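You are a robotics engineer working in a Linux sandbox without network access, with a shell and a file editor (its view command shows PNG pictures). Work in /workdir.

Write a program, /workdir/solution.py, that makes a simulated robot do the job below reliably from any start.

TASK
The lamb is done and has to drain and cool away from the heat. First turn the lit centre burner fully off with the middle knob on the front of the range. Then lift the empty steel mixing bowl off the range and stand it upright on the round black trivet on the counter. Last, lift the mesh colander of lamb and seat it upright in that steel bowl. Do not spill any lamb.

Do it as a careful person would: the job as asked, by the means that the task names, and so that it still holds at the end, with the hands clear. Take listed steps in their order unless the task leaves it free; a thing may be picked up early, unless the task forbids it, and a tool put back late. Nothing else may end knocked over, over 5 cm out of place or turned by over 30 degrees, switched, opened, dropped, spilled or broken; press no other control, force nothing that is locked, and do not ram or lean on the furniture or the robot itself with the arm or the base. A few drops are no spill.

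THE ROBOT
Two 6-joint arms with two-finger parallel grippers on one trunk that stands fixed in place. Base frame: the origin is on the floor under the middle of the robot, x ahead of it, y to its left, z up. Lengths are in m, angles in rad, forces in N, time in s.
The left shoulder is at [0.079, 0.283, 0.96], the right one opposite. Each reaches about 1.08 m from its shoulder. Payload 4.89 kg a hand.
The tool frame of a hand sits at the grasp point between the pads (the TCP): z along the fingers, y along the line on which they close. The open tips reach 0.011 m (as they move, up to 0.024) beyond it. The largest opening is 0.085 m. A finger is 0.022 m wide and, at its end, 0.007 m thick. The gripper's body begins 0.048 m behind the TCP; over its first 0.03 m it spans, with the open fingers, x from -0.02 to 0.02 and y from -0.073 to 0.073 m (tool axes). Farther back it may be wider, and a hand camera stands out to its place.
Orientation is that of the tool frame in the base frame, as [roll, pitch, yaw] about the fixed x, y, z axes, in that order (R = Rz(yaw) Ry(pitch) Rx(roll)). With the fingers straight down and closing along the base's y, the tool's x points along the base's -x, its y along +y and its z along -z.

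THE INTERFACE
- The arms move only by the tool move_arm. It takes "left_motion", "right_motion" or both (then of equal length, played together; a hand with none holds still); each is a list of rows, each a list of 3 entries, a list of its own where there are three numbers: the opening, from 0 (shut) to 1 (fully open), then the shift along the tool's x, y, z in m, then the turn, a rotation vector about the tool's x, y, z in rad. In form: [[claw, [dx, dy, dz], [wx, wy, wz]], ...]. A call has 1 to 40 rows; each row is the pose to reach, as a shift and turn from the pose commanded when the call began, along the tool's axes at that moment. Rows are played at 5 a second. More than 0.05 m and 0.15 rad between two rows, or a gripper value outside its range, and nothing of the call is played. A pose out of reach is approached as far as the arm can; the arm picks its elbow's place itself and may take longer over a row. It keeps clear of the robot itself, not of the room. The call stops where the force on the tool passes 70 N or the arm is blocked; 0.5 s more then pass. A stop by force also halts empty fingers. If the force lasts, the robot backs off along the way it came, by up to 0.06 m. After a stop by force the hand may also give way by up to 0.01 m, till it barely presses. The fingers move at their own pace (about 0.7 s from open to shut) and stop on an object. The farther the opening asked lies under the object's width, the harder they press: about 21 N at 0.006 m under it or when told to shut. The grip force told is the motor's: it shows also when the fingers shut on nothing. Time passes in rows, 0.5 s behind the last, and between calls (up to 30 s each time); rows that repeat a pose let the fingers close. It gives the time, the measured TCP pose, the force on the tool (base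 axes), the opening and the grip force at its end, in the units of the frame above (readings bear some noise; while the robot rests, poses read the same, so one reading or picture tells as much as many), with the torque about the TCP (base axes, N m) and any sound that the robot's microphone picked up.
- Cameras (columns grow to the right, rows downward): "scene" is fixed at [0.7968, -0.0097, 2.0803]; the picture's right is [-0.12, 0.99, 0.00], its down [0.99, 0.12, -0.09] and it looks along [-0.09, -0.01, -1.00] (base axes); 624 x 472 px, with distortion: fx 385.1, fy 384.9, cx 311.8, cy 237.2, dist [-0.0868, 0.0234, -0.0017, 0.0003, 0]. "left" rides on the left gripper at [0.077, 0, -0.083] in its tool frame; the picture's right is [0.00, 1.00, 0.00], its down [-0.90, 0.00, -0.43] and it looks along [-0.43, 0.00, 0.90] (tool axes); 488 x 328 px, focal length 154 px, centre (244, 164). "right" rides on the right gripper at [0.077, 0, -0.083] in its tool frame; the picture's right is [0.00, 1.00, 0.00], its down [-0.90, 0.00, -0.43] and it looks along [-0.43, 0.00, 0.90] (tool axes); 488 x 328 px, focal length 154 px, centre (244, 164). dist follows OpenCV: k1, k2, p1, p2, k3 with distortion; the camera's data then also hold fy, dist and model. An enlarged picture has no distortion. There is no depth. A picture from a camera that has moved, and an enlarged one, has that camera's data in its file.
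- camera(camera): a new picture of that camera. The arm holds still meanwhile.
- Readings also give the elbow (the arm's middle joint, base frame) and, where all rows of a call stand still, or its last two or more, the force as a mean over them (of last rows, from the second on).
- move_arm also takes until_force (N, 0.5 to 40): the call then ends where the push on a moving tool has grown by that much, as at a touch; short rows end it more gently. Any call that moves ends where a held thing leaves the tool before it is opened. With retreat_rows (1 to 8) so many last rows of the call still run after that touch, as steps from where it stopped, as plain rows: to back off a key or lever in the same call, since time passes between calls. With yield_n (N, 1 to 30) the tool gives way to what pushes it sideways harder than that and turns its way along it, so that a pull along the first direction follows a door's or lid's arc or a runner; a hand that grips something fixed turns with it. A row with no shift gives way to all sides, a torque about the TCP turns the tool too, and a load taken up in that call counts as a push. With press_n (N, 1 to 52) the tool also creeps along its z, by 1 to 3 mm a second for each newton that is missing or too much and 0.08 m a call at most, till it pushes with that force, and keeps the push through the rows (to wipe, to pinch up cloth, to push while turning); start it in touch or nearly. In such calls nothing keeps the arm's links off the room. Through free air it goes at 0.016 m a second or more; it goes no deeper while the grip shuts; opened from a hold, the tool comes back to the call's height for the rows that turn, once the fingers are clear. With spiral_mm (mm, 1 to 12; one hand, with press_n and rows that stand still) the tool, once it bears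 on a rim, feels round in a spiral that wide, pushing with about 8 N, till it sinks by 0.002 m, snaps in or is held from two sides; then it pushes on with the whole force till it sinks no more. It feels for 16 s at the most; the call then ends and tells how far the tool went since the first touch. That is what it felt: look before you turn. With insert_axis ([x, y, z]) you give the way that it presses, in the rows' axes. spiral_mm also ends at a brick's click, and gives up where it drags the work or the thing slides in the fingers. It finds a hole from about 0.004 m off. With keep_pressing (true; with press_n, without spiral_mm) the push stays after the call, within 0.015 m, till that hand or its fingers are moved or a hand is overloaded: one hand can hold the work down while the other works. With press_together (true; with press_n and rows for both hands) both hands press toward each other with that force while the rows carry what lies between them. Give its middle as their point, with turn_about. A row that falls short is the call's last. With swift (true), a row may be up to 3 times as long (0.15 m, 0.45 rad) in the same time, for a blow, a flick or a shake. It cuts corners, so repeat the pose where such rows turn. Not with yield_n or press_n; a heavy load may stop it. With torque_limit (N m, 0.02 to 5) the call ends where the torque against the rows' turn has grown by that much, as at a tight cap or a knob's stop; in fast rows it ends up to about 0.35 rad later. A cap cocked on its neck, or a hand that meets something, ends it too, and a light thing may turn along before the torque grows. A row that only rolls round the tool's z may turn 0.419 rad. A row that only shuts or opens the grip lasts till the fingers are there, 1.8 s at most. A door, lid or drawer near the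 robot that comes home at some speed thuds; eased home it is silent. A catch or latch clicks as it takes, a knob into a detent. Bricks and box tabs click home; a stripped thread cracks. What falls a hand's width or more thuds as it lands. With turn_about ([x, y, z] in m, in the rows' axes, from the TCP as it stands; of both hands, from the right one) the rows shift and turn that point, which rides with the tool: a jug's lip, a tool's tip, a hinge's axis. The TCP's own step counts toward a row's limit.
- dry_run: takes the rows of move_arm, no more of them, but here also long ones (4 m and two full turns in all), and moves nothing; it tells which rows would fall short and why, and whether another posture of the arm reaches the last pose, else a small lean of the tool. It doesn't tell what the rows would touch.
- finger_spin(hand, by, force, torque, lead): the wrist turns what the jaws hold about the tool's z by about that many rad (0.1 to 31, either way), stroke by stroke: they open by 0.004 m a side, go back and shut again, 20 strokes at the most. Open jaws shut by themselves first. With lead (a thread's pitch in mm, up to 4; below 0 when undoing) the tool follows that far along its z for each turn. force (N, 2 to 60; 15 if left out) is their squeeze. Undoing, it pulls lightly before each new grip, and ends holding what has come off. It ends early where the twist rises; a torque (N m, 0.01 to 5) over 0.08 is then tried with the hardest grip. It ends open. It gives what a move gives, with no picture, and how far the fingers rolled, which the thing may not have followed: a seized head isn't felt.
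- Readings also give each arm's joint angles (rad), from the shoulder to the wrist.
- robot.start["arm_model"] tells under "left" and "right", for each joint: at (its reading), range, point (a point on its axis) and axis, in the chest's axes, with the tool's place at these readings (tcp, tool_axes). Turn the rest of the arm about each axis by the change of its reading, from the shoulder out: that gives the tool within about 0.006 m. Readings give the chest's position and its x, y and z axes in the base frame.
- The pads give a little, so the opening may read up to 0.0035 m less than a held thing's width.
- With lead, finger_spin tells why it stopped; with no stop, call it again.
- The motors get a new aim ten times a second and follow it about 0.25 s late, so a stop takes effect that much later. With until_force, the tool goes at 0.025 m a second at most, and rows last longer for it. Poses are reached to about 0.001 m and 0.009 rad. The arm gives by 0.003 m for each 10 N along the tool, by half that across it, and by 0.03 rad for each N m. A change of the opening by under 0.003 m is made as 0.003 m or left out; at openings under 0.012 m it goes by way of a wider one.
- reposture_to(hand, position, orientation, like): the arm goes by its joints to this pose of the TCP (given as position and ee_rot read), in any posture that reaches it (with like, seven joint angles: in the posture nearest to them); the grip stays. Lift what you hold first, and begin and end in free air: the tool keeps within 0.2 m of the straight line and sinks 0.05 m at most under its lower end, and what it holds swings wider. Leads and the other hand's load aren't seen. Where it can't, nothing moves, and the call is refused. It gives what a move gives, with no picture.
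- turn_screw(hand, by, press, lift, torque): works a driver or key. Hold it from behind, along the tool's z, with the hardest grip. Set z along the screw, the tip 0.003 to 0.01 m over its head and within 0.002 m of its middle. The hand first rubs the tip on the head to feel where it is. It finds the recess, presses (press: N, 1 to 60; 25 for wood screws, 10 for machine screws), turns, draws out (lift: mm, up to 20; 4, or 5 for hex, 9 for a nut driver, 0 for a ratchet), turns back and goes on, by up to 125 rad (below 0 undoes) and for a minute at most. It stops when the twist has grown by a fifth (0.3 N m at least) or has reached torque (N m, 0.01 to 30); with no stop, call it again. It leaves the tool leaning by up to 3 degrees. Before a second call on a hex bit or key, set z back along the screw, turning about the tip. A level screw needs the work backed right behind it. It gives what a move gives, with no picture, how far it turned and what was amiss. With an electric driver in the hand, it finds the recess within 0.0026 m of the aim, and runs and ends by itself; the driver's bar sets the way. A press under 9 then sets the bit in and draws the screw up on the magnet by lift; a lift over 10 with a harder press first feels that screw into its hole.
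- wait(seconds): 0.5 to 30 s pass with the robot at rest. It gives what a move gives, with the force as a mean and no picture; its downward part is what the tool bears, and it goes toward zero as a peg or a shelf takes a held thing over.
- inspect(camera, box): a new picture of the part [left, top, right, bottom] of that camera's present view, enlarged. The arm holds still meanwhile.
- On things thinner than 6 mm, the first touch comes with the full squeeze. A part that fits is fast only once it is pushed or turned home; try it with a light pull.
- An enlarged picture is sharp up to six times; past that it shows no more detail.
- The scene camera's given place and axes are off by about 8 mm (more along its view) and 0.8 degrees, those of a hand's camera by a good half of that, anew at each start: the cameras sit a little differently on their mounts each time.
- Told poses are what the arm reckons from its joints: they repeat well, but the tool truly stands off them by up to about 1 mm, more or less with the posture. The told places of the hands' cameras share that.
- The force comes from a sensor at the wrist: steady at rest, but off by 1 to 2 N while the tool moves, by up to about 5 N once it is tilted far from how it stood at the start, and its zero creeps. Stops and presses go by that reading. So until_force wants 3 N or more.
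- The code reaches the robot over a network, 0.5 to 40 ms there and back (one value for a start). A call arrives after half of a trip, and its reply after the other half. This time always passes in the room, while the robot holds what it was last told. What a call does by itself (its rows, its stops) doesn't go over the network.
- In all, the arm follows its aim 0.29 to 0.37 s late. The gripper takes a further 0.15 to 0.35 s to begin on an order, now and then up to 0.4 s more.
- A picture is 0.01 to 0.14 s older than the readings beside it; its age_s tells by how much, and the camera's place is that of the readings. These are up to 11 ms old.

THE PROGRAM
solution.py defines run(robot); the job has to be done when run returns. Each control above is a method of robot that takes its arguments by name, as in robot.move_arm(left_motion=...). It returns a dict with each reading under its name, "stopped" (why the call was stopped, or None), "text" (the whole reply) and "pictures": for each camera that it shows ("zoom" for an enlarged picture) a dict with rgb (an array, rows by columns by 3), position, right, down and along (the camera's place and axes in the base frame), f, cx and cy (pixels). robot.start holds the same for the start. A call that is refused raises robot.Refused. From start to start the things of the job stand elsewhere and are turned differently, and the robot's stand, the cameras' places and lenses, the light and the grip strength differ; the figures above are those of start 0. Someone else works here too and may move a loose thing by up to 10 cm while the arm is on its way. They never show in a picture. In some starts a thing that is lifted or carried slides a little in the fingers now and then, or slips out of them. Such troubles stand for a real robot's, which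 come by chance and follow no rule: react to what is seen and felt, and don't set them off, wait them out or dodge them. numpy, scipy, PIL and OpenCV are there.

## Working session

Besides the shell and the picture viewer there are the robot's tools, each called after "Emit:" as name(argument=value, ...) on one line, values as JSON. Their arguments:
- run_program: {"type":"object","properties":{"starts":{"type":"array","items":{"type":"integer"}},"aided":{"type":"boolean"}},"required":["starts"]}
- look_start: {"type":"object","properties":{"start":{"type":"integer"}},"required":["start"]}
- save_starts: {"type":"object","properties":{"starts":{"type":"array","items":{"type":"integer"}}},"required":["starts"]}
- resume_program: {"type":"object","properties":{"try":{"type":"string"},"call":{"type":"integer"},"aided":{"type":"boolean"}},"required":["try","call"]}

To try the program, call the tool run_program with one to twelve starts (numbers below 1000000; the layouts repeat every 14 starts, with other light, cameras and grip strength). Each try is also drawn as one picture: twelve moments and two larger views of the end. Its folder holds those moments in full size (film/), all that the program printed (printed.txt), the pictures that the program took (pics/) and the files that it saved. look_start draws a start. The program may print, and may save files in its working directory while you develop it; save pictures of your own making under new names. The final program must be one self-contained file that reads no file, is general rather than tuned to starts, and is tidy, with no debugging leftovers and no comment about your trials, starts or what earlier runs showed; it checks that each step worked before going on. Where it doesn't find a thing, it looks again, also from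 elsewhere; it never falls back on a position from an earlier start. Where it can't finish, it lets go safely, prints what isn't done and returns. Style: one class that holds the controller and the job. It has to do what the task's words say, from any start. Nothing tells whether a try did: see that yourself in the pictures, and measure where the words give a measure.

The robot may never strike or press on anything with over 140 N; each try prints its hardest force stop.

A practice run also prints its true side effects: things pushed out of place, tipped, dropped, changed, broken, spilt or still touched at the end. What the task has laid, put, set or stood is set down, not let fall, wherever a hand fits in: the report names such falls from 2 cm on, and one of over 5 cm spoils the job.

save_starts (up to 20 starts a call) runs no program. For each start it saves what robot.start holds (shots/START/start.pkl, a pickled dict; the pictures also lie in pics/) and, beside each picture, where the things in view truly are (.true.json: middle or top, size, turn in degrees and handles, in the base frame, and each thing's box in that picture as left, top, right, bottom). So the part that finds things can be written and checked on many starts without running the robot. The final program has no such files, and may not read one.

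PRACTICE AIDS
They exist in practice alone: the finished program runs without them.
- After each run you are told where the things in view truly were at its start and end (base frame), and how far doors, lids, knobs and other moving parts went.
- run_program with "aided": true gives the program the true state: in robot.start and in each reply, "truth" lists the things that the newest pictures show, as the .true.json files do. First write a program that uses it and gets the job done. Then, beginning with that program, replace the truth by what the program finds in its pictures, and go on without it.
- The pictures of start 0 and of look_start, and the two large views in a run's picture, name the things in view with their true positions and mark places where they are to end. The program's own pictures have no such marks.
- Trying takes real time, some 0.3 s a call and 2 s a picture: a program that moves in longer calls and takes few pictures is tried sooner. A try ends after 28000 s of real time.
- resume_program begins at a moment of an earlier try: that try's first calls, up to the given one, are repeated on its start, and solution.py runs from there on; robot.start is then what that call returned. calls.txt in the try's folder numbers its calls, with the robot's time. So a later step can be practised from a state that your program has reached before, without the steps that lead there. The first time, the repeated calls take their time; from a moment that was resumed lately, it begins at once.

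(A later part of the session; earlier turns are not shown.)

Emit:
run_program(starts=[524740,713909,109226,910425,513002,151145,343814,263735,738238,916742,508461,754694])

```text
start 524740: the program ran to its end; ended at 284 s after 206 calls; force stops 0; side effects: none; picture: runs/033_start524740/film.png
truly, at the start (base frame, m): centre burner knob middle [0.766, 0.2, 0.832], turned to 90.0 degrees (shut 0.0, open 165.0); steel mixing bowl middle [0.941, -0.022, 0.99], turned -90.0 degrees; trivet middle [0.803, -0.319, 0.929], turned 44.0 degrees; mesh colander middle [0.931, 0.429, 1.009], turned -90.0 degrees; bowl top [0.941, -0.022, 0.949], turned -90.0 degrees
truly, at the end (base frame, m): centre burner knob middle [0.766, 0.2, 0.832], turned to -0.0 degrees (shut 0.0, open 165.0); steel mixing bowl middle [0.801, -0.321, 0.983], turned -91.0 degrees; trivet middle [0.803, -0.319, 0.929], turned 44.0 degrees; mesh colander middle [0.802, -0.319, 1.006], turned -87.0 degrees; bowl top [0.801, -0.321, 0.942], turned -91.0 degrees
truly, parts that move: centre burner knob turns from 0 (shut) to 165 (open) degrees: 90 at the start, -0 to 90 on the way, -0 at the end; back left burner knob turns from 0 (shut) to 165 (open) degrees: 0 at the start, 0 to 0 on the way, 0 at the end; front left burner knob turns from 0 (shut) to 165 (open) degrees: 0 at the start, 0 to 0 on the way, 0 at the end; oven light knob turns from 0 (shut) to 90 (open) degrees: 0 at the start, 0 to 0 on the way, 0 at the end; front right burner knob turns from 0 (shut) to 165 (open) degrees: 0 at the start, 0 to 0 on the way, 0 at the end; back right burner knob turns from 0 (shut) to 165 (open) degrees: 0 at the start, 0 to 0 on the way, 0 at the end; oven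 dial turns from 0 (shut) to 260 (open) degrees: 0 at the start, 0 to 0 on the way, 0 at the end; oven door turns from 0 (shut) to 88 (open) degrees: -0 at the start, -0 to -0 on the way, -0 at the end
Done: the burner is off, and the colander sits in the bowl on the trivet.

start 713909: the program ran to its end; ended at 297 s after 210 calls; force stops 0; side effects: none; picture: runs/033_start713909/film.png
truly, at the start (base frame, m): centre burner knob middle [0.765, 0.2, 0.832], turned to 90.0 degrees (shut 0.0, open 165.0); steel mixing bowl middle [0.941, -0.021, 0.99], turned -90.0 degrees; trivet middle [0.797, -0.491, 0.929], turned -40.0 degrees; mesh colander middle [0.931, 0.429, 1.009], turned -90.0 degrees; bowl top [0.941, -0.021, 0.949], turned -90.0 degrees; wooden spatula middle [0.86, 0.144, 0.949], turned 84.0 degrees
truly, at the end (base frame, m): centre burner knob middle [0.765, 0.2, 0.832], turned to -0.0 degrees (shut 0.0, open 165.0); steel mixing bowl middle [0.794, -0.489, 0.983], turned -89.0 degrees; trivet middle [0.797, -0.491, 0.929], turned -40.0 degrees; mesh colander middle [0.793, -0.484, 1.006], turned -107.0 degrees; bowl top [0.794, -0.489, 0.942], turned -89.0 degrees
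truly, parts that move: centre burner knob turns from 0 (shut) to 165 (open) degrees: 90 at the start, -0 to 90 on the way, -0 at the end; back left burner knob turns from 0 (shut) to 165 (open) degrees: 0 at the start, 0 to 0 on the way, 0 at the end; front left burner knob turns from 0 (shut) to 165 (open) degrees: 0 at the start, 0 to 0 on the way, 0 at the end; oven light knob turns from 0 (shut) to 90 (open) degrees: 0 at the start, 0 to 0 on the way, 0 at the end; front right burner knob turns from 0 (shut) to 165 (open) degrees: 0 at the start, 0 to 0 on the way, 0 at the end; back right burner knob turns from 0 (shut) to 165 (open) degrees: 0 at the start, 0 to 0 on the way, 0 at the end; oven dial turns from 0 (shut) to 260 (open) degrees: 0 at the start, 0 to 0 on the way, 0 at the end; oven door turns from 0 (shut) to 88 (open) degrees: -0 at the start, -0 to -0 on the way, -0 at the end
Done: the burner is off, and the colander sits in the bowl on the trivet.

start 109226: the program ran to its end; ended at 248 s after 180 calls; force stops 0; side effects: none; picture: runs/033_start109226/film.png
truly, at the start (base frame, m): centre burner knob middle [0.647, -0.294, 0.832], turned to 90.0 degrees (shut 0.0, open 165.0); steel mixing bowl middle [0.615, -0.574, 0.99], turned -135.0 degrees; trivet middle [0.221, -0.789, 0.929], turned 135.0 degrees; mesh colander middle [0.926, -0.249, 1.009], turned -135.0 degrees; bowl top [0.615, -0.574, 0.949], turned -135.0 degrees; oven dial middle [0.418, -0.524, 0.832], turned to 0.0 degrees (shut 0.0, open 260.0); back right burner knob middle [0.478, -0.463, 0.832], turned to 0.0 degrees (shut 0.0, open 165.0); front right burner knob middle [0.538, -0.403, 0.832], turned to 0.0 degrees (shut 0.0, open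 165.0); wooden spatula middle [0.675, -0.4, 0.949], turned 39.0 degrees; large burner cap middle [0.624, -0.594, 0.908], turned -135.0 degrees
truly, at the end (base frame, m): centre burner knob middle [0.647, -0.294, 0.832], turned to -0.0 degrees (shut 0.0, open 165.0); steel mixing bowl middle [0.217, -0.791, 0.983], turned -136.0 degrees; trivet middle [0.221, -0.789, 0.929], turned 135.0 degrees; mesh colander middle [0.213, -0.793, 1.006], turned -131.0 degrees; bowl top [0.217, -0.791, 0.942], turned -136.0 degrees; wooden spatula middle [0.675, -0.4, 0.949], turned 39.0 degrees; oven dial middle [0.418, -0.524, 0.832], turned to 0.0 degrees (shut 0.0, open 260.0); large burner cap middle [0.624, -0.594, 0.908], turned -135.0 degrees; back right burner knob middle [0.478, -0.463, 0.832], turned to 0.0 degrees (shut 0.0, open 165.0)
truly, parts that move: centre burner knob turns from 0 (shut) to 165 (open) degrees: 90 at the start, -0 to 90 on the way, -0 at the end; oven dial turns from 0 (shut) to 260 (open) degrees: 0 at the start, 0 to 0 on the way, 0 at the end; back right burner knob turns from 0 (shut) to 165 (open) degrees: 0 at the start, 0 to 0 on the way, 0 at the end; front right burner knob turns from 0 (shut) to 165 (open) degrees: 0 at the start, 0 to 0 on the way, 0 at the end; front left burner knob turns from 0 (shut) to 165 (open) degrees: 0 at the start, 0 to 0 on the way, 0 at the end; back left burner knob turns from 0 (shut) to 165 (open) degrees: 0 at the start, 0 to 0 on the way, 0 at the end; oven light knob turns from 0 (shut) to 90 (open) degrees: 0 at the start, 0 to 0 on the way, 0 at the end; oven door turns from 0 (shut) to 88 (open) degrees: -0 at the start, -0 to -0 on the way, -0 at the end
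Done: the burner is off, and the colander sits in the bowl on the trivet.

start 910425: the program ran to its end; ended at 241 s after 174 calls; force stops 0; side effects: none; picture: runs/033_start910425/film.png
truly, at the start (base frame, m): centre burner knob middle [0.715, 0.25, 0.832], turned to 90.0 degrees (shut 0.0, open 165.0); steel mixing bowl middle [0.891, 0.029, 0.99], turned -90.0 degrees; trivet middle [0.73, -0.298, 0.929], turned -180.0 degrees; mesh colander middle [0.881, 0.479, 1.009], turned -90.0 degrees; bowl top [0.891, 0.029, 0.949], turned -90.0 degrees; wooden spatula middle [0.81, 0.194, 0.949], turned 84.0 degrees; front left burner knob middle [0.715, 0.405, 0.832], turned to 0.0 degrees (shut 0.0, open 165.0); back left burner knob middle [0.715, 0.49, 0.832], turned to 0.0 degrees (shut 0.0, open 165.0)
truly, at the end (base frame, m): centre burner knob middle [0.715, 0.25, 0.832], turned to -0.0 degrees (shut 0.0, open 165.0); steel mixing bowl middle [0.726, -0.296, 0.983], turned -91.0 degrees; trivet middle [0.73, -0.298, 0.929], turned -180.0 degrees; mesh colander middle [0.726, -0.289, 1.006], turned -94.0 degrees; bowl top [0.726, -0.296, 0.942], turned -91.0 degrees
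truly, parts that move: centre burner knob turns from 0 (shut) to 165 (open) degrees: 90 at the start, 0 to 90 on the way, -0 at the end; front left burner knob turns from 0 (shut) to 165 (open) degrees: 0 at the start, 0 to 0 on the way, 0 at the end; back left burner knob turns from 0 (shut) to 165 (open) degrees: 0 at the start, 0 to 0 on the way, 0 at the end; oven light knob turns from 0 (shut) to 90 (open) degrees: 0 at the start, 0 to 0 on the way, 0 at the end; front right burner knob turns from 0 (shut) to 165 (open) degrees: 0 at the start, 0 to 0 on the way, 0 at the end; back right burner knob turns from 0 (shut) to 165 (open) degrees: 0 at the start, 0 to 0 on the way, 0 at the end; oven dial turns from 0 (shut) to 260 (open) degrees: 0 at the start, 0 to 0 on the way, 0 at the end; oven door turns from 0 (shut) to 88 (open) degrees: -0 at the start, -0 to -0 on the way, -0 at the end
Done: the burner is off, and the colander sits in the bowl on the trivet.

start 513002: the program ran to its end; ended at 296 s after 209 calls; force stops 0; side effects: none; picture: runs/033_start513002/film.png
truly, at the start (base frame, m): centre burner knob middle [0.715, 0.2, 0.832], turned to 90.0 degrees (shut 0.0, open 165.0); steel mixing bowl middle [0.891, -0.021, 0.99], turned -90.0 degrees; trivet middle [0.739, -0.41, 0.929], turned -165.0 degrees; mesh colander middle [0.881, 0.429, 1.009], turned -90.0 degrees; bowl top [0.891, -0.021, 0.949], turned -90.0 degrees; wooden spatula middle [0.81, 0.144, 0.949], turned 84.0 degrees
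truly, at the end (base frame, m): centre burner knob middle [0.715, 0.2, 0.832], turned to -0.0 degrees (shut 0.0, open 165.0); steel mixing bowl middle [0.737, -0.414, 0.983], turned -91.0 degrees; trivet middle [0.739, -0.41, 0.929], turned -165.0 degrees; mesh colander middle [0.737, -0.415, 1.006], turned -108.0 degrees; bowl top [0.737, -0.414, 0.942], turned -91.0 degrees
truly, parts that move: centre burner knob turns from 0 (shut) to 165 (open) degrees: 90 at the start, -0 to 90 on the way, -0 at the end; back left burner knob turns from 0 (shut) to 165 (open) degrees: 0 at the start, 0 to 0 on the way, 0 at the end; front left burner knob turns from 0 (shut) to 165 (open) degrees: 0 at the start, 0 to 0 on the way, 0 at the end; oven light knob turns from 0 (shut) to 90 (open) degrees: 0 at the start, 0 to 0 on the way, 0 at the end; front right burner knob turns from 0 (shut) to 165 (open) degrees: 0 at the start, 0 to 0 on the way, 0 at the end; back right burner knob turns from 0 (shut) to 165 (open) degrees: 0 at the start, 0 to 0 on the way, 0 at the end; oven dial turns from 0 (shut) to 260 (open) degrees: 0 at the start, 0 to 0 on the way, 0 at the end; oven door turns from 0 (shut) to 88 (open) degrees: -0 at the start, -0 to -0 on the way, -0 at the end
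Done: the burner is off, and the colander sits in the bowl on the trivet.

start 151145: the program ran to its end; ended at 294 s after 206 calls; force stops 0; side effects: none; picture: runs/033_start151145/film.png
truly, at the start (base frame, m): centre burner knob middle [0.766, 0.2, 0.832], turned to 90.0 degrees (shut 0.0, open 165.0); steel mixing bowl middle [0.941, -0.022, 0.99], turned -90.0 degrees; trivet middle [0.819, -0.437, 0.929], turned 76.0 degrees; mesh colander middle [0.931, 0.429, 1.009], turned -90.0 degrees; bowl top [0.941, -0.022, 0.949], turned -90.0 degrees; front left burner knob middle [0.766, 0.355, 0.832], turned to 0.0 degrees (shut 0.0, open 165.0); back left burner knob middle [0.766, 0.44, 0.832], turned to 0.0 degrees (shut 0.0, open 165.0); wooden spatula middle [0.86, 0.144, 0.949], turned 84.0 degrees; oven light knob middle [0.766, 0.525, 0.832], turned to 0.0 degrees (shut 0.0, open 90.0); oven dial middle [0.765, -0.125, 0.832], turned to 0.0 degrees (shut 0.0, open 260.0); back right burner knob middle [0.765, -0.04, 0.832], turned to 0.0 degrees (shut 0.0, open 165.0)
truly, at the end (base frame, m): centre burner knob middle [0.766, 0.2, 0.832], turned to -0.0 degrees (shut 0.0, open 165.0); steel mixing bowl middle [0.815, -0.438, 0.983], turned -90.0 degrees; trivet middle [0.819, -0.437, 0.929], turned 76.0 degrees; mesh colander middle [0.817, -0.437, 1.006], turned -107.0 degrees; bowl top [0.815, -0.438, 0.942], turned -90.0 degrees
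truly, parts that move: centre burner knob turns from 0 (shut) to 165 (open) degrees: 90 at the start, -0 to 90.3 on the way, -0 at the end; front left burner knob turns from 0 (shut) to 165 (open) degrees: 0 at the start, 0 to 0 on the way, 0 at the end; back left burner knob turns from 0 (shut) to 165 (open) degrees: 0 at the start, 0 to 0 on the way, 0 at the end; oven light knob turns from 0 (shut) to 90 (open) degrees: 0 at the start, 0 to 0 on the way, 0 at the end; oven dial turns from 0 (shut) to 260 (open) degrees: 0 at the start, 0 to 0 on the way, 0 at the end; back right burner knob turns from 0 (shut) to 165 (open) degrees: 0 at the start, 0 to 0 on the way, 0 at the end; front right burner knob turns from 0 (shut) to 165 (open) degrees: 0 at the start, 0 to 0 on the way, 0 at the end; oven door turns from 0 (shut) to 88 (open) degrees: -0 at the start, -0 to -0 on the way, -0 at the end
Done: the burner is off, and the colander sits in the bowl on the trivet.

start 343814: the program ran to its end; ended at 282 s after 206 calls; force stops 0; side effects: none; picture: runs/033_start343814/film.png
truly, at the start (base frame, m): centre burner knob middle [0.715, 0.2, 0.832], turned to 90.0 degrees (shut 0.0, open 165.0); steel mixing bowl middle [0.891, -0.021, 0.99], turned -90.0 degrees; trivet middle [0.754, -0.382, 0.929], turned 37.0 degrees; mesh colander middle [0.881, 0.429, 1.009], turned -90.0 degrees; bowl top [0.891, -0.021, 0.949], turned -90.0 degrees; front left burner knob middle [0.715, 0.355, 0.832], turned to 0.0 degrees (shut 0.0, open 165.0); back left burner knob middle [0.715, 0.44, 0.832], turned to 0.0 degrees (shut 0.0, open 165.0); wooden spatula middle [0.81, 0.144, 0.949], turned 84.0 degrees; oven light knob middle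 [0.715, 0.525, 0.832], turned to 0.0 degrees (shut 0.0, open 90.0); large burner cap middle [0.911, 0.429, 0.908], turned -90.0 degrees
truly, at the end (base frame, m): centre burner knob middle [0.715, 0.2, 0.832], turned to -0.0 degrees (shut 0.0, open 165.0); steel mixing bowl middle [0.75, -0.383, 0.983], turned -91.0 degrees; trivet middle [0.754, -0.382, 0.929], turned 37.0 degrees; mesh colander middle [0.753, -0.38, 1.006], turned -106.0 degrees; bowl top [0.75, -0.383, 0.942], turned -91.0 degrees
truly, parts that move: centre burner knob turns from 0 (shut) to 165 (open) degrees: 90 at the start, -0 to 90.2 on the way, -0 at the end; front left burner knob turns from 0 (shut) to 165 (open) degrees: 0 at the start, 0 to 0 on the way, 0 at the end; back left burner knob turns from 0 (shut) to 165 (open) degrees: 0 at the start, 0 to 0 on the way, 0 at the end; oven light knob turns from 0 (shut) to 90 (open) degrees: 0 at the start, 0 to 0 on the way, 0 at the end; front right burner knob turns from 0 (shut) to 165 (open) degrees: 0 at the start, 0 to 0 on the way, 0 at the end; back right burner knob turns from 0 (shut) to 165 (open) degrees: 0 at the start, 0 to 0 on the way, 0 at the end; oven dial turns from 0 (shut) to 260 (open) degrees: 0 at the start, 0 to 0 on the way, 0 at the end; oven door turns from 0 (shut) to 88 (open) degrees: -0 at the start, -0 to -0 on the way, -0 at the end
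Done: the burner is off, and the colander sits in the bowl on the trivet.

start 263735: the program ran to its end; ended at 283 s after 207 calls; force stops 0; side effects: none; picture: runs/033_start263735/film.png
truly, at the start (base frame, m): centre burner knob middle [0.766, 0.2, 0.832], turned to 90.0 degrees (shut 0.0, open 165.0); steel mixing bowl middle [0.941, -0.022, 0.99], turned -90.0 degrees; trivet middle [0.781, -0.436, 0.929], turned 150.0 degrees; mesh colander middle [0.931, 0.429, 1.009], turned -90.0 degrees; bowl top [0.941, -0.022, 0.949], turned -90.0 degrees; oven dial middle [0.765, -0.125, 0.832], turned to 0.0 degrees (shut 0.0, open 260.0); back right burner knob middle [0.765, -0.04, 0.832], turned to 0.0 degrees (shut 0.0, open 165.0)
truly, at the end (base frame, m): centre burner knob middle [0.766, 0.2, 0.832], turned to -0.0 degrees (shut 0.0, open 165.0); steel mixing bowl middle [0.778, -0.436, 0.983], turned -91.0 degrees; trivet middle [0.781, -0.436, 0.929], turned 150.0 degrees; mesh colander middle [0.78, -0.435, 1.006], turned -107.0 degrees; bowl top [0.778, -0.436, 0.942], turned -91.0 degrees
truly, parts that move: centre burner knob turns from 0 (shut) to 165 (open) degrees: 90 at the start, -0 to 90 on the way, -0 at the end; oven dial turns from 0 (shut) to 260 (open) degrees: 0 at the start, 0 to 0 on the way, 0 at the end; back right burner knob turns from 0 (shut) to 165 (open) degrees: 0 at the start, 0 to 0 on the way, 0 at the end; back left burner knob turns from 0 (shut) to 165 (open) degrees: 0 at the start, 0 to 0 on the way, 0 at the end; front left burner knob turns from 0 (shut) to 165 (open) degrees: 0 at the start, 0 to 0 on the way, 0 at the end; oven light knob turns from 0 (shut) to 90 (open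) degrees: 0 at the start, 0 to 0 on the way, 0 at the end; front right burner knob turns from 0 (shut) to 165 (open) degrees: 0 at the start, 0 to 0 on the way, 0 at the end; oven door turns from 0 (shut) to 88 (open) degrees: -0 at the start, -0 to -0 on the way, -0 at the end
Done: the burner is off, and the colander sits in the bowl on the trivet.

start 738238: the program ran to its end; ended at 286 s after 206 calls; force stops 0; side effects: none; picture: runs/033_start738238/film.png
truly, at the start (base frame, m): centre burner knob middle [0.716, 0.2, 0.832], turned to 90.0 degrees (shut 0.0, open 165.0); steel mixing bowl middle [0.891, -0.022, 0.99], turned -90.0 degrees; trivet middle [0.711, -0.379, 0.929], turned -94.0 degrees; mesh colander middle [0.881, 0.429, 1.009], turned -90.0 degrees; bowl top [0.891, -0.022, 0.949], turned -90.0 degrees; wooden spatula middle [0.81, 0.144, 0.949], turned 84.0 degrees; front left burner knob middle [0.716, 0.355, 0.832], turned to 0.0 degrees (shut 0.0, open 165.0); back left burner knob middle [0.716, 0.44, 0.832], turned to 0.0 degrees (shut 0.0, open 165.0); oven light knob middle [0.716, 0.525, 0.832], turned to 0.0 degrees (shut 0.0, open 90.0); large burner cap middle [0.911, 0.429, 0.908], turned -90.0 degrees
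truly, at the end (base frame, m): centre burner knob middle [0.716, 0.2, 0.832], turned to -0.0 degrees (shut 0.0, open 165.0); steel mixing bowl middle [0.714, -0.381, 0.983], turned -90.0 degrees; trivet middle [0.711, -0.379, 0.929], turned -94.0 degrees; mesh colander middle [0.714, -0.381, 1.006], turned -107.0 degrees; bowl top [0.714, -0.381, 0.942], turned -90.0 degrees
truly, parts that move: centre burner knob turns from 0 (shut) to 165 (open) degrees: 90 at the start, -0 to 90 on the way, -0 at the end; front left burner knob turns from 0 (shut) to 165 (open) degrees: 0 at the start, 0 to 0 on the way, 0 at the end; back left burner knob turns from 0 (shut) to 165 (open) degrees: 0 at the start, 0 to 0 on the way, 0 at the end; oven light knob turns from 0 (shut) to 90 (open) degrees: 0 at the start, 0 to 0 on the way, 0 at the end; front right burner knob turns from 0 (shut) to 165 (open) degrees: 0 at the start, 0 to 0 on the way, 0 at the end; back right burner knob turns from 0 (shut) to 165 (open) degrees: 0 at the start, 0 to 0 on the way, 0 at the end; oven dial turns from 0 (shut) to 260 (open) degrees: 0 at the start, 0 to 0 on the way, 0 at the end; oven door turns from 0 (shut) to 88 (open) degrees: -0 at the start, -0 to -0 on the way, -0 at the end
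Done: the burner is off, and the colander sits in the bowl on the trivet.

start 916742: the program ran to its end; ended at 288 s after 206 calls; force stops 0; side effects: none; picture: runs/033_start916742/film.png
truly, at the start (base frame, m): centre burner knob middle [0.715, 0.15, 0.832], turned to 90.0 degrees (shut 0.0, open 165.0); steel mixing bowl middle [0.891, -0.071, 0.99], turned -90.0 degrees; trivet middle [0.752, -0.459, 0.929], turned -71.0 degrees; mesh colander middle [0.881, 0.379, 1.009], turned -90.0 degrees; bowl top [0.891, -0.071, 0.949], turned -90.0 degrees; wooden spatula middle [0.81, 0.094, 0.949], turned 84.0 degrees; front left burner knob middle [0.715, 0.305, 0.832], turned to 0.0 degrees (shut 0.0, open 165.0); back left burner knob middle [0.715, 0.39, 0.832], turned to 0.0 degrees (shut 0.0, open 165.0)
truly, at the end (base frame, m): centre burner knob middle [0.715, 0.15, 0.832], turned to -0.0 degrees (shut 0.0, open 165.0); steel mixing bowl middle [0.753, -0.459, 0.983], turned -89.0 degrees; trivet middle [0.752, -0.459, 0.929], turned -71.0 degrees; mesh colander middle [0.749, -0.465, 1.006], turned -109.0 degrees; bowl top [0.753, -0.459, 0.942], turned -89.0 degrees
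truly, parts that move: centre burner knob turns from 0 (shut) to 165 (open) degrees: 90 at the start, 0 to 90 on the way, -0 at the end; front left burner knob turns from 0 (shut) to 165 (open) degrees: 0 at the start, 0 to 0 on the way, 0 at the end; back left burner knob turns from 0 (shut) to 165 (open) degrees: 0 at the start, 0 to 0 on the way, 0 at the end; oven light knob turns from 0 (shut) to 90 (open) degrees: 0 at the start, 0 to 0 on the way, 0 at the end; front right burner knob turns from 0 (shut) to 165 (open) degrees: 0 at the start, 0 to 0 on the way, 0 at the end; back right burner knob turns from 0 (shut) to 165 (open) degrees: 0 at the start, 0 to 0 on the way, 0 at the end; oven dial turns from 0 (shut) to 260 (open) degrees: 0 at the start, 0 to 0 on the way, 0 at the end; oven door turns from 0 (shut) to 88 (open) degrees: -0 at the start, -0 to -0 on the way, -0 at the end
Done: the burner is off, and the colander sits in the bowl on the trivet.

start 508461: the program ran to its end; ended at 296 s after 212 calls; force stops 0; side effects: none; picture: runs/033_start508461/film.png
truly, at the start (base frame, m): centre burner knob middle [0.715, 0.25, 0.832], turned to 90.0 degrees (shut 0.0, open 165.0); steel mixing bowl middle [0.891, 0.029, 0.99], turned -90.0 degrees; trivet middle [0.769, -0.455, 0.929], turned 100.0 degrees; mesh colander middle [0.881, 0.479, 1.009], turned -90.0 degrees; bowl top [0.891, 0.029, 0.949], turned -90.0 degrees
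truly, at the end (base frame, m): centre burner knob middle [0.715, 0.25, 0.832], turned to -0.0 degrees (shut 0.0, open 165.0); steel mixing bowl middle [0.767, -0.46, 0.983], turned -91.0 degrees; trivet middle [0.769, -0.455, 0.929], turned 99.0 degrees; mesh colander middle [0.767, -0.457, 1.006], turned -106.0 degrees; bowl top [0.767, -0.46, 0.942], turned -91.0 degrees
truly, parts that move: centre burner knob turns from 0 (shut) to 165 (open) degrees: 90 at the start, -0 to 90 on the way, -0 at the end; back left burner knob turns from 0 (shut) to 165 (open) degrees: 0 at the start, 0 to 0 on the way, 0 at the end; front left burner knob turns from 0 (shut) to 165 (open) degrees: 0 at the start, 0 to 0 on the way, 0 at the end; oven light knob turns from 0 (shut) to 90 (open) degrees: 0 at the start, 0 to 0 on the way, 0 at the end; front right burner knob turns from 0 (shut) to 165 (open) degrees: 0 at the start, 0 to 0 on the way, 0 at the end; back right burner knob turns from 0 (shut) to 165 (open) degrees: 0 at the start, 0 to 0 on the way, 0 at the end; oven dial turns from 0 (shut) to 260 (open) degrees: 0 at the start, 0 to 0 on the way, 0 at the end; oven door turns from 0 (shut) to 88 (open) degrees: -0 at the start, -0 to -0 on the way, -0 at the end
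Done: the burner is off, and the colander sits in the bowl on the trivet.

start 754694: the program ran to its end; ended at 293 s after 212 calls; force stops 0; side effects: none; picture: runs/033_start754694/film.png
truly, at the start (base frame, m): centre burner knob middle [0.715, 0.15, 0.832], turned to 90.0 degrees (shut 0.0, open 165.0); steel mixing bowl middle [0.891, -0.071, 0.99], turned -90.0 degrees; trivet middle [0.764, -0.593, 0.929], turned 23.0 degrees; mesh colander middle [0.881, 0.379, 1.009], turned -90.0 degrees; bowl top [0.891, -0.071, 0.949], turned -90.0 degrees; front left burner knob middle [0.715, 0.305, 0.832], turned to 0.0 degrees (shut 0.0, open 165.0); back left burner knob middle [0.715, 0.39, 0.832], turned to 0.0 degrees (shut 0.0, open 165.0); wooden spatula middle [0.81, 0.094, 0.949], turned 84.0 degrees; oven light knob middle [0.715, 0.475, 0.832], turned to 0.0 degrees (shut 0.0, open 90.0)
truly, at the end (base frame, m): centre burner knob middle [0.715, 0.15, 0.832], turned to -0.0 degrees (shut 0.0, open 165.0); steel mixing bowl middle [0.762, -0.594, 0.983], turned -90.0 degrees; trivet middle [0.764, -0.593, 0.929], turned 23.0 degrees; mesh colander middle [0.76, -0.593, 1.006], turned -107.0 degrees; bowl top [0.762, -0.594, 0.942], turned -90.0 degrees
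truly, parts that move: centre burner knob turns from 0 (shut) to 165 (open) degrees: 90 at the start, -0 to 90 on the way, -0 at the end; front left burner knob turns from 0 (shut) to 165 (open) degrees: 0 at the start, 0 to 0 on the way, 0 at the end; back left burner knob turns from 0 (shut) to 165 (open) degrees: 0 at the start, 0 to 0 on the way, 0 at the end; oven light knob turns from 0 (shut) to 90 (open) degrees: 0 at the start, 0 to 0 on the way, 0 at the end; front right burner knob turns from 0 (shut) to 165 (open) degrees: 0 at the start, 0 to 0 on the way, 0 at the end; back right burner knob turns from 0 (shut) to 165 (open) degrees: 0 at the start, 0 to 0 on the way, 0 at the end; oven dial turns from 0 (shut) to 260 (open) degrees: 0 at the start, 0 to 0 on the way, 0 at the end; oven door turns from 0 (shut) to 88 (open) degrees: -0 at the start, -0 to -0 on the way, -0 at the end
Done: the burner is off, and the colander sits in the bowl on the trivet.
```

```bash
cd /workdir; cp dev/job.py dev/job_v5.py
```

```text
(no output)
```

Emit:
run_program(starts=[243121,513533,80064,453703,804964,568855,390110,770618,348870,188001,310642,872283])

```text
start 243121: the program ran to its end; ended at 296 s after 212 calls; force stops 0; side effects: none; picture: runs/034_start243121/film.png
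truly, at the start (base frame, m): centre burner knob middle [0.666, 0.2, 0.832], turned to 90.0 degrees (shut 0.0, open 165.0); steel mixing bowl middle [0.841, -0.022, 0.99], turned -90.0 degrees; trivet middle [0.674, -0.465, 0.929], turned 159.0 degrees; mesh colander middle [0.831, 0.429, 1.009], turned -90.0 degrees; bowl top [0.841, -0.022, 0.949], turned -90.0 degrees; wooden spatula middle [0.76, 0.144, 0.949], turned 84.0 degrees; front left burner knob middle [0.666, 0.355, 0.832], turned to 0.0 degrees (shut 0.0, open 165.0); back left burner knob middle [0.666, 0.44, 0.832], turned to 0.0 degrees (shut 0.0, open 165.0)
truly, at the end (base frame, m): centre burner knob middle [0.666, 0.2, 0.832], turned to -0.0 degrees (shut 0.0, open 165.0); steel mixing bowl middle [0.676, -0.464, 0.983], turned -90.0 degrees; trivet middle [0.674, -0.465, 0.929], turned 159.0 degrees; mesh colander middle [0.677, -0.461, 1.006], turned -106.0 degrees; bowl top [0.676, -0.464, 0.942], turned -90.0 degrees
truly, parts that move: centre burner knob turns from 0 (shut) to 165 (open) degrees: 90 at the start, 0 to 90 on the way, -0 at the end; front left burner knob turns from 0 (shut) to 165 (open) degrees: 0 at the start, 0 to 0 on the way, 0 at the end; back left burner knob turns from 0 (shut) to 165 (open) degrees: 0 at the start, 0 to 0 on the way, 0 at the end; oven light knob turns from 0 (shut) to 90 (open) degrees: 0 at the start, 0 to 0 on the way, 0 at the end; front right burner knob turns from 0 (shut) to 165 (open) degrees: 0 at the start, 0 to 0 on the way, 0 at the end; back right burner knob turns from 0 (shut) to 165 (open) degrees: 0 at the start, 0 to 0 on the way, 0 at the end; oven dial turns from 0 (shut) to 260 (open) degrees: 0 at the start, 0 to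 0 on the way, 0 at the end; oven door turns from 0 (shut) to 88 (open) degrees: -0 at the start, -0 to -0 on the way, -0 at the end
Done: the burner is off, and the colander sits in the bowl on the trivet.

start 513533: the program ran to its end; ended at 294 s after 212 calls; force stops 0; side effects: none; picture: runs/034_start513533/film.png
truly, at the start (base frame, m): centre burner knob middle [0.716, 0.25, 0.832], turned to 90.0 degrees (shut 0.0, open 165.0); steel mixing bowl middle [0.891, 0.028, 0.99], turned -90.0 degrees; trivet middle [0.733, -0.412, 0.929], turned 21.0 degrees; mesh colander middle [0.881, 0.479, 1.009], turned -90.0 degrees; bowl top [0.891, 0.028, 0.949], turned -90.0 degrees; wooden spatula middle [0.81, 0.194, 0.949], turned 84.0 degrees; front left burner knob middle [0.716, 0.405, 0.832], turned to 0.0 degrees (shut 0.0, open 165.0); back left burner knob middle [0.716, 0.49, 0.832], turned to 0.0 degrees (shut 0.0, open 165.0); oven light knob middle [0.716, 0.575, 0.832], turned to 0.0 degrees (shut 0.0, open 90.0); front right burner knob middle [0.716, 0.095, 0.832], turned to 0.0 degrees (shut 0.0, open 165.0)
truly, at the end (base frame, m): centre burner knob middle [0.716, 0.25, 0.832], turned to -0.0 degrees (shut 0.0, open 165.0); steel mixing bowl middle [0.732, -0.414, 0.983], turned -91.0 degrees; trivet middle [0.733, -0.412, 0.929], turned 21.0 degrees; mesh colander middle [0.732, -0.413, 1.006], turned -107.0 degrees; bowl top [0.732, -0.414, 0.942], turned -91.0 degrees
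truly, parts that move: centre burner knob turns from 0 (shut) to 165 (open) degrees: 90 at the start, -0 to 90 on the way, -0 at the end; front left burner knob turns from 0 (shut) to 165 (open) degrees: 0 at the start, 0 to 0 on the way, 0 at the end; back left burner knob turns from 0 (shut) to 165 (open) degrees: 0 at the start, 0 to 0 on the way, 0 at the end; oven light knob turns from 0 (shut) to 90 (open) degrees: 0 at the start, 0 to 0 on the way, 0 at the end; front right burner knob turns from 0 (shut) to 165 (open) degrees: 0 at the start, 0 to 0 on the way, 0 at the end; back right burner knob turns from 0 (shut) to 165 (open) degrees: 0 at the start, 0 to 0 on the way, 0 at the end; oven dial turns from 0 (shut) to 260 (open) degrees: 0 at the start, 0 to 0 on the way, 0 at the end; oven door turns from 0 (shut) to 88 (open) degrees: -0 at the start, -0 to -0 on the way, -0 at the end
Done: the burner is off, and the colander sits in the bowl on the trivet.

start 80064: the program ran to its end; ended at 248 s after 180 calls; force stops 0; side effects: none; picture: runs/034_start80064/film.png
truly, at the start (base frame, m): centre burner knob middle [0.647, -0.294, 0.832], turned to 90.0 degrees (shut 0.0, open 165.0); steel mixing bowl middle [0.615, -0.574, 0.99], turned -135.0 degrees; trivet middle [0.221, -0.789, 0.929], turned 135.0 degrees; mesh colander middle [0.926, -0.249, 1.009], turned -135.0 degrees; bowl top [0.615, -0.574, 0.949], turned -135.0 degrees; oven dial middle [0.418, -0.524, 0.832], turned to 0.0 degrees (shut 0.0, open 260.0); large burner cap middle [0.624, -0.594, 0.908], turned -135.0 degrees; back right burner knob middle [0.478, -0.463, 0.832], turned to 0.0 degrees (shut 0.0, open 165.0); wooden spatula middle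 [0.675, -0.4, 0.949], turned 39.0 degrees; front right burner knob middle [0.538, -0.403, 0.832], turned to 0.0 degrees (shut 0.0, open 165.0)
truly, at the end (base frame, m): centre burner knob middle [0.647, -0.294, 0.832], turned to -0.0 degrees (shut 0.0, open 165.0); steel mixing bowl middle [0.218, -0.792, 0.983], turned -136.0 degrees; trivet middle [0.221, -0.789, 0.929], turned 135.0 degrees; mesh colander middle [0.219, -0.793, 1.006], turned -131.0 degrees; bowl top [0.218, -0.792, 0.942], turned -136.0 degrees; wooden spatula middle [0.675, -0.4, 0.949], turned 39.0 degrees; oven dial middle [0.418, -0.524, 0.832], turned to 0.0 degrees (shut 0.0, open 260.0); large burner cap middle [0.624, -0.594, 0.908], turned -135.0 degrees; back right burner knob middle [0.478, -0.463, 0.832], turned to 0.0 degrees (shut 0.0, open 165.0)
truly, parts that move: centre burner knob turns from 0 (shut) to 165 (open) degrees: 90 at the start, -0 to 90 on the way, -0 at the end; oven dial turns from 0 (shut) to 260 (open) degrees: 0 at the start, 0 to 0 on the way, 0 at the end; back right burner knob turns from 0 (shut) to 165 (open) degrees: 0 at the start, 0 to 0 on the way, 0 at the end; front right burner knob turns from 0 (shut) to 165 (open) degrees: 0 at the start, 0 to 0 on the way, 0 at the end; front left burner knob turns from 0 (shut) to 165 (open) degrees: 0 at the start, 0 to 0 on the way, 0 at the end; back left burner knob turns from 0 (shut) to 165 (open) degrees: 0 at the start, 0 to 0 on the way, 0 at the end; oven light knob turns from 0 (shut) to 90 (open) degrees: 0 at the start, 0 to 0 on the way, 0 at the end; oven door turns from 0 (shut) to 88 (open) degrees: -0 at the start, -0 to -0 on the way, -0 at the end
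Done: the burner is off, and the colander sits in the bowl on the trivet.

start 453703: the program ran to its end; ended at 236 s after 168 calls; force stops 0; side effects: none; picture: runs/034_start453703/film.png
truly, at the start (base frame, m): centre burner knob middle [0.715, 0.25, 0.832], turned to 90.0 degrees (shut 0.0, open 165.0); steel mixing bowl middle [0.891, 0.029, 0.99], turned -90.0 degrees; trivet middle [0.73, -0.298, 0.929], turned -180.0 degrees; mesh colander middle [0.881, 0.479, 1.009], turned -90.0 degrees; bowl top [0.891, 0.029, 0.949], turned -90.0 degrees
truly, at the end (base frame, m): centre burner knob middle [0.715, 0.25, 0.832], turned to -0.0 degrees (shut 0.0, open 165.0); steel mixing bowl middle [0.731, -0.295, 0.983], turned -90.0 degrees; trivet middle [0.73, -0.298, 0.929], turned -180.0 degrees; mesh colander middle [0.733, -0.29, 1.006], turned -93.0 degrees; bowl top [0.731, -0.295, 0.942], turned -90.0 degrees
truly, parts that move: centre burner knob turns from 0 (shut) to 165 (open) degrees: 90 at the start, -0 to 90 on the way, -0 at the end; back left burner knob turns from 0 (shut) to 165 (open) degrees: 0 at the start, 0 to 0 on the way, 0 at the end; front left burner knob turns from 0 (shut) to 165 (open) degrees: 0 at the start, 0 to 0 on the way, 0 at the end; oven light knob turns from 0 (shut) to 90 (open) degrees: 0 at the start, 0 to 0 on the way, 0 at the end; front right burner knob turns from 0 (shut) to 165 (open) degrees: 0 at the start, 0 to 0 on the way, 0 at the end; back right burner knob turns from 0 (shut) to 165 (open) degrees: 0 at the start, 0 to 0 on the way, 0 at the end; oven dial turns from 0 (shut) to 260 (open) degrees: 0 at the start, 0 to 0 on the way, 0 at the end; oven door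 turns from 0 (shut) to 88 (open) degrees: -0 at the start, -0 to -0 on the way, -0 at the end
Done: the burner is off, and the colander sits in the bowl on the trivet.

start 804964: the program ran to its end; ended at 292 s after 206 calls; force stops 0; side effects: none; picture: runs/034_start804964/film.png
truly, at the start (base frame, m): centre burner knob middle [0.765, 0.2, 0.832], turned to 90.0 degrees (shut 0.0, open 165.0); steel mixing bowl middle [0.941, -0.021, 0.99], turned -90.0 degrees; trivet middle [0.803, -0.319, 0.929], turned 44.0 degrees; mesh colander middle [0.931, 0.429, 1.009], turned -90.0 degrees; bowl top [0.941, -0.021, 0.949], turned -90.0 degrees
truly, at the end (base frame, m): centre burner knob middle [0.765, 0.2, 0.832], turned to -0.0 degrees (shut 0.0, open 165.0); steel mixing bowl middle [0.802, -0.32, 0.983], turned -90.0 degrees; trivet middle [0.803, -0.319, 0.929], turned 44.0 degrees; mesh colander middle [0.805, -0.321, 1.006], turned -87.0 degrees; bowl top [0.802, -0.32, 0.942], turned -90.0 degrees
truly, parts that move: centre burner knob turns from 0 (shut) to 165 (open) degrees: 90 at the start, -0 to 90 on the way, -0 at the end; back left burner knob turns from 0 (shut) to 165 (open) degrees: 0 at the start, 0 to 0 on the way, 0 at the end; front left burner knob turns from 0 (shut) to 165 (open) degrees: 0 at the start, 0 to 0 on the way, 0 at the end; oven light knob turns from 0 (shut) to 90 (open) degrees: 0 at the start, 0 to 0 on the way, 0 at the end; front right burner knob turns from 0 (shut) to 165 (open) degrees: 0 at the start, 0 to 0 on the way, 0 at the end; back right burner knob turns from 0 (shut) to 165 (open) degrees: 0 at the start, 0 to 0 on the way, 0 at the end; oven dial turns from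 0 (shut) to 260 (open) degrees: 0 at the start, 0 to 0 on the way, 0 at the end; oven door turns from 0 (shut) to 88 (open) degrees: -0 at the start, -0 to -0 on the way, -0 at the end
Done: the burner is off, and the colander sits in the bowl on the trivet.

start 568855: the program ran to its end; ended at 301 s after 212 calls; force stops 0; side effects: none; picture: runs/034_start568855/film.png
truly, at the start (base frame, m): centre burner knob middle [0.766, 0.2, 0.832], turned to 90.0 degrees (shut 0.0, open 165.0); steel mixing bowl middle [0.941, -0.022, 0.99], turned -90.0 degrees; trivet middle [0.797, -0.491, 0.929], turned -40.0 degrees; mesh colander middle [0.931, 0.429, 1.009], turned -90.0 degrees; bowl top [0.941, -0.022, 0.949], turned -90.0 degrees
truly, at the end (base frame, m): centre burner knob middle [0.766, 0.2, 0.832], turned to -0.0 degrees (shut 0.0, open 165.0); steel mixing bowl middle [0.797, -0.491, 0.983], turned -89.0 degrees; trivet middle [0.797, -0.491, 0.929], turned -40.0 degrees; mesh colander middle [0.8, -0.489, 1.006], turned -108.0 degrees; bowl top [0.797, -0.491, 0.942], turned -89.0 degrees
truly, parts that move: centre burner knob turns from 0 (shut) to 165 (open) degrees: 90 at the start, -0 to 92 on the way, -0 at the end; back left burner knob turns from 0 (shut) to 165 (open) degrees: 0 at the start, 0 to 0 on the way, 0 at the end; front left burner knob turns from 0 (shut) to 165 (open) degrees: 0 at the start, 0 to 0 on the way, 0 at the end; oven light knob turns from 0 (shut) to 90 (open) degrees: 0 at the start, 0 to 0 on the way, 0 at the end; front right burner knob turns from 0 (shut) to 165 (open) degrees: 0 at the start, 0 to 0 on the way, 0 at the end; back right burner knob turns from 0 (shut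) to 165 (open) degrees: 0 at the start, 0 to 0 on the way, 0 at the end; oven dial turns from 0 (shut) to 260 (open) degrees: 0 at the start, 0 to 0 on the way, 0 at the end; oven door turns from 0 (shut) to 88 (open) degrees: -0 at the start, -0 to -0 on the way, -0 at the end
Done: the burner is off, and the colander sits in the bowl on the trivet.

start 390110: the program ran to its end; ended at 293 s after 206 calls; force stops 0; side effects: none; picture: runs/034_start390110/film.png
truly, at the start (base frame, m): centre burner knob middle [0.715, 0.2, 0.832], turned to 90.0 degrees (shut 0.0, open 165.0); steel mixing bowl middle [0.891, -0.021, 0.99], turned -90.0 degrees; trivet middle [0.739, -0.41, 0.929], turned -165.0 degrees; mesh colander middle [0.881, 0.429, 1.009], turned -90.0 degrees; bowl top [0.891, -0.021, 0.949], turned -90.0 degrees; oven dial middle [0.715, -0.125, 0.832], turned to 0.0 degrees (shut 0.0, open 260.0); back right burner knob middle [0.715, -0.04, 0.832], turned to 0.0 degrees (shut 0.0, open 165.0)
truly, at the end (base frame, m): centre burner knob middle [0.715, 0.2, 0.832], turned to -0.0 degrees (shut 0.0, open 165.0); steel mixing bowl middle [0.737, -0.411, 0.983], turned -90.0 degrees; trivet middle [0.739, -0.41, 0.929], turned -165.0 degrees; mesh colander middle [0.737, -0.411, 1.006], turned -107.0 degrees; bowl top [0.737, -0.411, 0.942], turned -90.0 degrees
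truly, parts that move: centre burner knob turns from 0 (shut) to 165 (open) degrees: 90 at the start, -0 to 90 on the way, -0 at the end; oven dial turns from 0 (shut) to 260 (open) degrees: 0 at the start, 0 to 0 on the way, 0 at the end; back right burner knob turns from 0 (shut) to 165 (open) degrees: 0 at the start, 0 to 0 on the way, 0 at the end; back left burner knob turns from 0 (shut) to 165 (open) degrees: 0 at the start, 0 to 0 on the way, 0 at the end; front left burner knob turns from 0 (shut) to 165 (open) degrees: 0 at the start, 0 to 0 on the way, 0 at the end; oven light knob turns from 0 (shut) to 90 (open) degrees: 0 at the start, 0 to 0 on the way, 0 at the end; front right burner knob turns from 0 (shut) to 165 (open) degrees: 0 at the start, 0 to 0 on the way, 0 at the end; oven door turns from 0 (shut) to 88 (open) degrees: -0 at the start, -0 to -0 on the way, -0 at the end
Done: the burner is off, and the colander sits in the bowl on the trivet.

start 770618: the program ran to its end; ended at 281 s after 206 calls; force stops 0; side effects: none; picture: runs/034_start770618/film.png
truly, at the start (base frame, m): centre burner knob middle [0.715, 0.2, 0.832], turned to 90.0 degrees (shut 0.0, open 165.0); steel mixing bowl middle [0.891, -0.021, 0.99], turned -90.0 degrees; trivet middle [0.754, -0.382, 0.929], turned 37.0 degrees; mesh colander middle [0.881, 0.429, 1.009], turned -90.0 degrees; bowl top [0.891, -0.021, 0.949], turned -90.0 degrees
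truly, at the end (base frame, m): centre burner knob middle [0.715, 0.2, 0.832], turned to -0.0 degrees (shut 0.0, open 165.0); steel mixing bowl middle [0.755, -0.382, 0.983], turned -89.0 degrees; trivet middle [0.754, -0.382, 0.929], turned 37.0 degrees; mesh colander middle [0.759, -0.379, 1.006], turned -106.0 degrees; bowl top [0.755, -0.382, 0.942], turned -89.0 degrees
truly, parts that move: centre burner knob turns from 0 (shut) to 165 (open) degrees: 90 at the start, -0 to 90.8 on the way, -0 at the end; back left burner knob turns from 0 (shut) to 165 (open) degrees: 0 at the start, 0 to 0 on the way, 0 at the end; front left burner knob turns from 0 (shut) to 165 (open) degrees: 0 at the start, 0 to 0 on the way, 0 at the end; oven light knob turns from 0 (shut) to 90 (open) degrees: 0 at the start, 0 to 0 on the way, 0 at the end; front right burner knob turns from 0 (shut) to 165 (open) degrees: 0 at the start, 0 to 0 on the way, 0 at the end; back right burner knob turns from 0 (shut) to 165 (open) degrees: 0 at the start, 0 to 0 on the way, 0 at the end; oven dial turns from 0 (shut) to 260 (open) degrees: 0 at the start, 0 to 0 on the way, 0 at the end; oven door turns from 0 (shut) to 88 (open) degrees: -0 at the start, -0 to -0 on the way, -0 at the end
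Done: the burner is off, and the colander sits in the bowl on the trivet.

start 348870: the program ran to its end; ended at 288 s after 207 calls; force stops 0; side effects: none; picture: runs/034_start348870/film.png
truly, at the start (base frame, m): centre burner knob middle [0.715, 0.2, 0.832], turned to 90.0 degrees (shut 0.0, open 165.0); steel mixing bowl middle [0.891, -0.021, 0.99], turned -90.0 degrees; trivet middle [0.711, -0.379, 0.929], turned -94.0 degrees; mesh colander middle [0.881, 0.429, 1.009], turned -90.0 degrees; bowl top [0.891, -0.021, 0.949], turned -90.0 degrees; oven dial middle [0.715, -0.125, 0.832], turned to 0.0 degrees (shut 0.0, open 260.0); back right burner knob middle [0.715, -0.04, 0.832], turned to 0.0 degrees (shut 0.0, open 165.0); front right burner knob middle [0.715, 0.045, 0.832], turned to 0.0 degrees (shut 0.0, open 165.0)
truly, at the end (base frame, m): centre burner knob middle [0.715, 0.2, 0.832], turned to -0.0 degrees (shut 0.0, open 165.0); steel mixing bowl middle [0.707, -0.38, 0.983], turned -90.0 degrees; mesh colander middle [0.709, -0.374, 1.006], turned -106.0 degrees; bowl top [0.707, -0.38, 0.942], turned -90.0 degrees
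truly, parts that move: centre burner knob turns from 0 (shut) to 165 (open) degrees: 90 at the start, -0 to 90 on the way, -0 at the end; oven dial turns from 0 (shut) to 260 (open) degrees: 0 at the start, 0 to 0 on the way, 0 at the end; back right burner knob turns from 0 (shut) to 165 (open) degrees: 0 at the start, 0 to 0 on the way, 0 at the end; front right burner knob turns from 0 (shut) to 165 (open) degrees: 0 at the start, 0 to 0 on the way, 0 at the end; back left burner knob turns from 0 (shut) to 165 (open) degrees: 0 at the start, 0 to 0 on the way, 0 at the end; front left burner knob turns from 0 (shut) to 165 (open) degrees: 0 at the start, 0 to 0 on the way, 0 at the end; oven light knob turns from 0 (shut) to 90 (open) degrees: 0 at the start, 0 to 0 on the way, 0 at the end; oven door turns from 0 (shut) to 88 (open) degrees: -0 at the start, -0 to -0 on the way, -0 at the end
Done: the burner is off, and the colander sits in the bowl on the trivet.

start 188001: the program ran to its end; ended at 292 s after 212 calls; force stops 0; side effects: none; picture: runs/034_start188001/film.png
truly, at the start (base frame, m): centre burner knob middle [0.715, 0.25, 0.832], turned to 90.0 degrees (shut 0.0, open 165.0); steel mixing bowl middle [0.891, 0.029, 0.99], turned -90.0 degrees; trivet middle [0.769, -0.455, 0.929], turned 100.0 degrees; mesh colander middle [0.881, 0.479, 1.009], turned -90.0 degrees; bowl top [0.891, 0.029, 0.949], turned -90.0 degrees
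truly, at the end (base frame, m): centre burner knob middle [0.715, 0.25, 0.832], turned to -0.0 degrees (shut 0.0, open 165.0); steel mixing bowl middle [0.769, -0.456, 0.983], turned -90.0 degrees; trivet middle [0.769, -0.455, 0.929], turned 100.0 degrees; mesh colander middle [0.772, -0.454, 1.006], turned -107.0 degrees; bowl top [0.769, -0.456, 0.942], turned -90.0 degrees
truly, parts that move: centre burner knob turns from 0 (shut) to 165 (open) degrees: 90 at the start, -0 to 90 on the way, -0 at the end; back left burner knob turns from 0 (shut) to 165 (open) degrees: 0 at the start, 0 to 0 on the way, 0 at the end; front left burner knob turns from 0 (shut) to 165 (open) degrees: 0 at the start, 0 to 0 on the way, 0 at the end; oven light knob turns from 0 (shut) to 90 (open) degrees: 0 at the start, 0 to 0 on the way, 0 at the end; front right burner knob turns from 0 (shut) to 165 (open) degrees: 0 at the start, 0 to 0 on the way, 0 at the end; back right burner knob turns from 0 (shut) to 165 (open) degrees: 0 at the start, 0 to 0 on the way, 0 at the end; oven dial turns from 0 (shut) to 260 (open) degrees: 0 at the start, 0 to 0 on the way, 0 at the end; oven door turns from 0 (shut) to 88 (open) degrees: -0 at the start, -0 to -0 on the way, -0 at the end
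Done: the burner is off, and the colander sits in the bowl on the trivet.

start 310642: the program ran to its end; ended at 299 s after 212 calls; force stops 0; side effects: none; picture: runs/034_start310642/film.png
truly, at the start (base frame, m): centre burner knob middle [0.715, 0.15, 0.832], turned to 90.0 degrees (shut 0.0, open 165.0); steel mixing bowl middle [0.891, -0.071, 0.99], turned -90.0 degrees; trivet middle [0.764, -0.593, 0.929], turned 23.0 degrees; mesh colander middle [0.881, 0.379, 1.009], turned -90.0 degrees; bowl top [0.891, -0.071, 0.949], turned -90.0 degrees
truly, at the end (base frame, m): centre burner knob middle [0.715, 0.15, 0.832], turned to -0.0 degrees (shut 0.0, open 165.0); steel mixing bowl middle [0.763, -0.592, 0.983], turned -90.0 degrees; trivet middle [0.764, -0.593, 0.929], turned 23.0 degrees; mesh colander middle [0.765, -0.59, 1.006], turned -106.0 degrees; bowl top [0.763, -0.592, 0.942], turned -90.0 degrees
truly, parts that move: centre burner knob turns from 0 (shut) to 165 (open) degrees: 90 at the start, -0 to 90 on the way, -0 at the end; back left burner knob turns from 0 (shut) to 165 (open) degrees: 0 at the start, 0 to 0 on the way, 0 at the end; front left burner knob turns from 0 (shut) to 165 (open) degrees: 0 at the start, 0 to 0 on the way, 0 at the end; oven light knob turns from 0 (shut) to 90 (open) degrees: 0 at the start, 0 to 0 on the way, 0 at the end; front right burner knob turns from 0 (shut) to 165 (open) degrees: 0 at the start, 0 to 0 on the way, 0 at the end; back right burner knob turns from 0 (shut) to 165 (open) degrees: 0 at the start, 0 to 0 on the way, 0 at the end; oven dial turns from 0 (shut) to 260 (open) degrees: 0 at the start, 0 to 0 on the way, 0 at the end; oven door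 turns from 0 (shut) to 88 (open) degrees: -0 at the start, -0 to -0 on the way, -0 at the end
Done: the burner is off, and the colander sits in the bowl on the trivet.

start 872283: the program ran to its end; ended at 301 s after 212 calls; force stops 0; side effects: none; picture: runs/034_start872283/film.png
truly, at the start (base frame, m): centre burner knob middle [0.715, 0.25, 0.832], turned to 90.0 degrees (shut 0.0, open 165.0); steel mixing bowl middle [0.891, 0.029, 0.99], turned -90.0 degrees; trivet middle [0.733, -0.412, 0.929], turned 21.0 degrees; mesh colander middle [0.881, 0.479, 1.009], turned -90.0 degrees; bowl top [0.891, 0.029, 0.949], turned -90.0 degrees; front left burner knob middle [0.715, 0.405, 0.832], turned to 0.0 degrees (shut 0.0, open 165.0); back left burner knob middle [0.715, 0.49, 0.832], turned to 0.0 degrees (shut 0.0, open 165.0); wooden spatula middle [0.81, 0.194, 0.949], turned 84.0 degrees
truly, at the end (base frame, m): centre burner knob middle [0.715, 0.25, 0.832], turned to -0.0 degrees (shut 0.0, open 165.0); steel mixing bowl middle [0.733, -0.413, 0.983], turned -90.0 degrees; trivet middle [0.733, -0.412, 0.929], turned 21.0 degrees; mesh colander middle [0.733, -0.408, 1.006], turned -104.0 degrees; bowl top [0.733, -0.413, 0.942], turned -90.0 degrees
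truly, parts that move: centre burner knob turns from 0 (shut) to 165 (open) degrees: 90 at the start, -0 to 90 on the way, -0 at the end; front left burner knob turns from 0 (shut) to 165 (open) degrees: 0 at the start, 0 to 0 on the way, 0 at the end; back left burner knob turns from 0 (shut) to 165 (open) degrees: 0 at the start, 0 to 0 on the way, 0 at the end; oven light knob turns from 0 (shut) to 90 (open) degrees: 0 at the start, 0 to 0 on the way, 0 at the end; front right burner knob turns from 0 (shut) to 165 (open) degrees: 0 at the start, 0 to 0 on the way, 0 at the end; back right burner knob turns from 0 (shut) to 165 (open) degrees: 0 at the start, 0 to 0 on the way, 0 at the end; oven dial turns from 0 (shut) to 260 (open) degrees: 0 at the start, 0 to 0 on the way, 0 at the end; oven door turns from 0 (shut) to 88 (open) degrees: -0 at the start, -0 to -0 on the way, -0 at the end
Done: the burner is off, and the colander sits in the bowl on the trivet.
```

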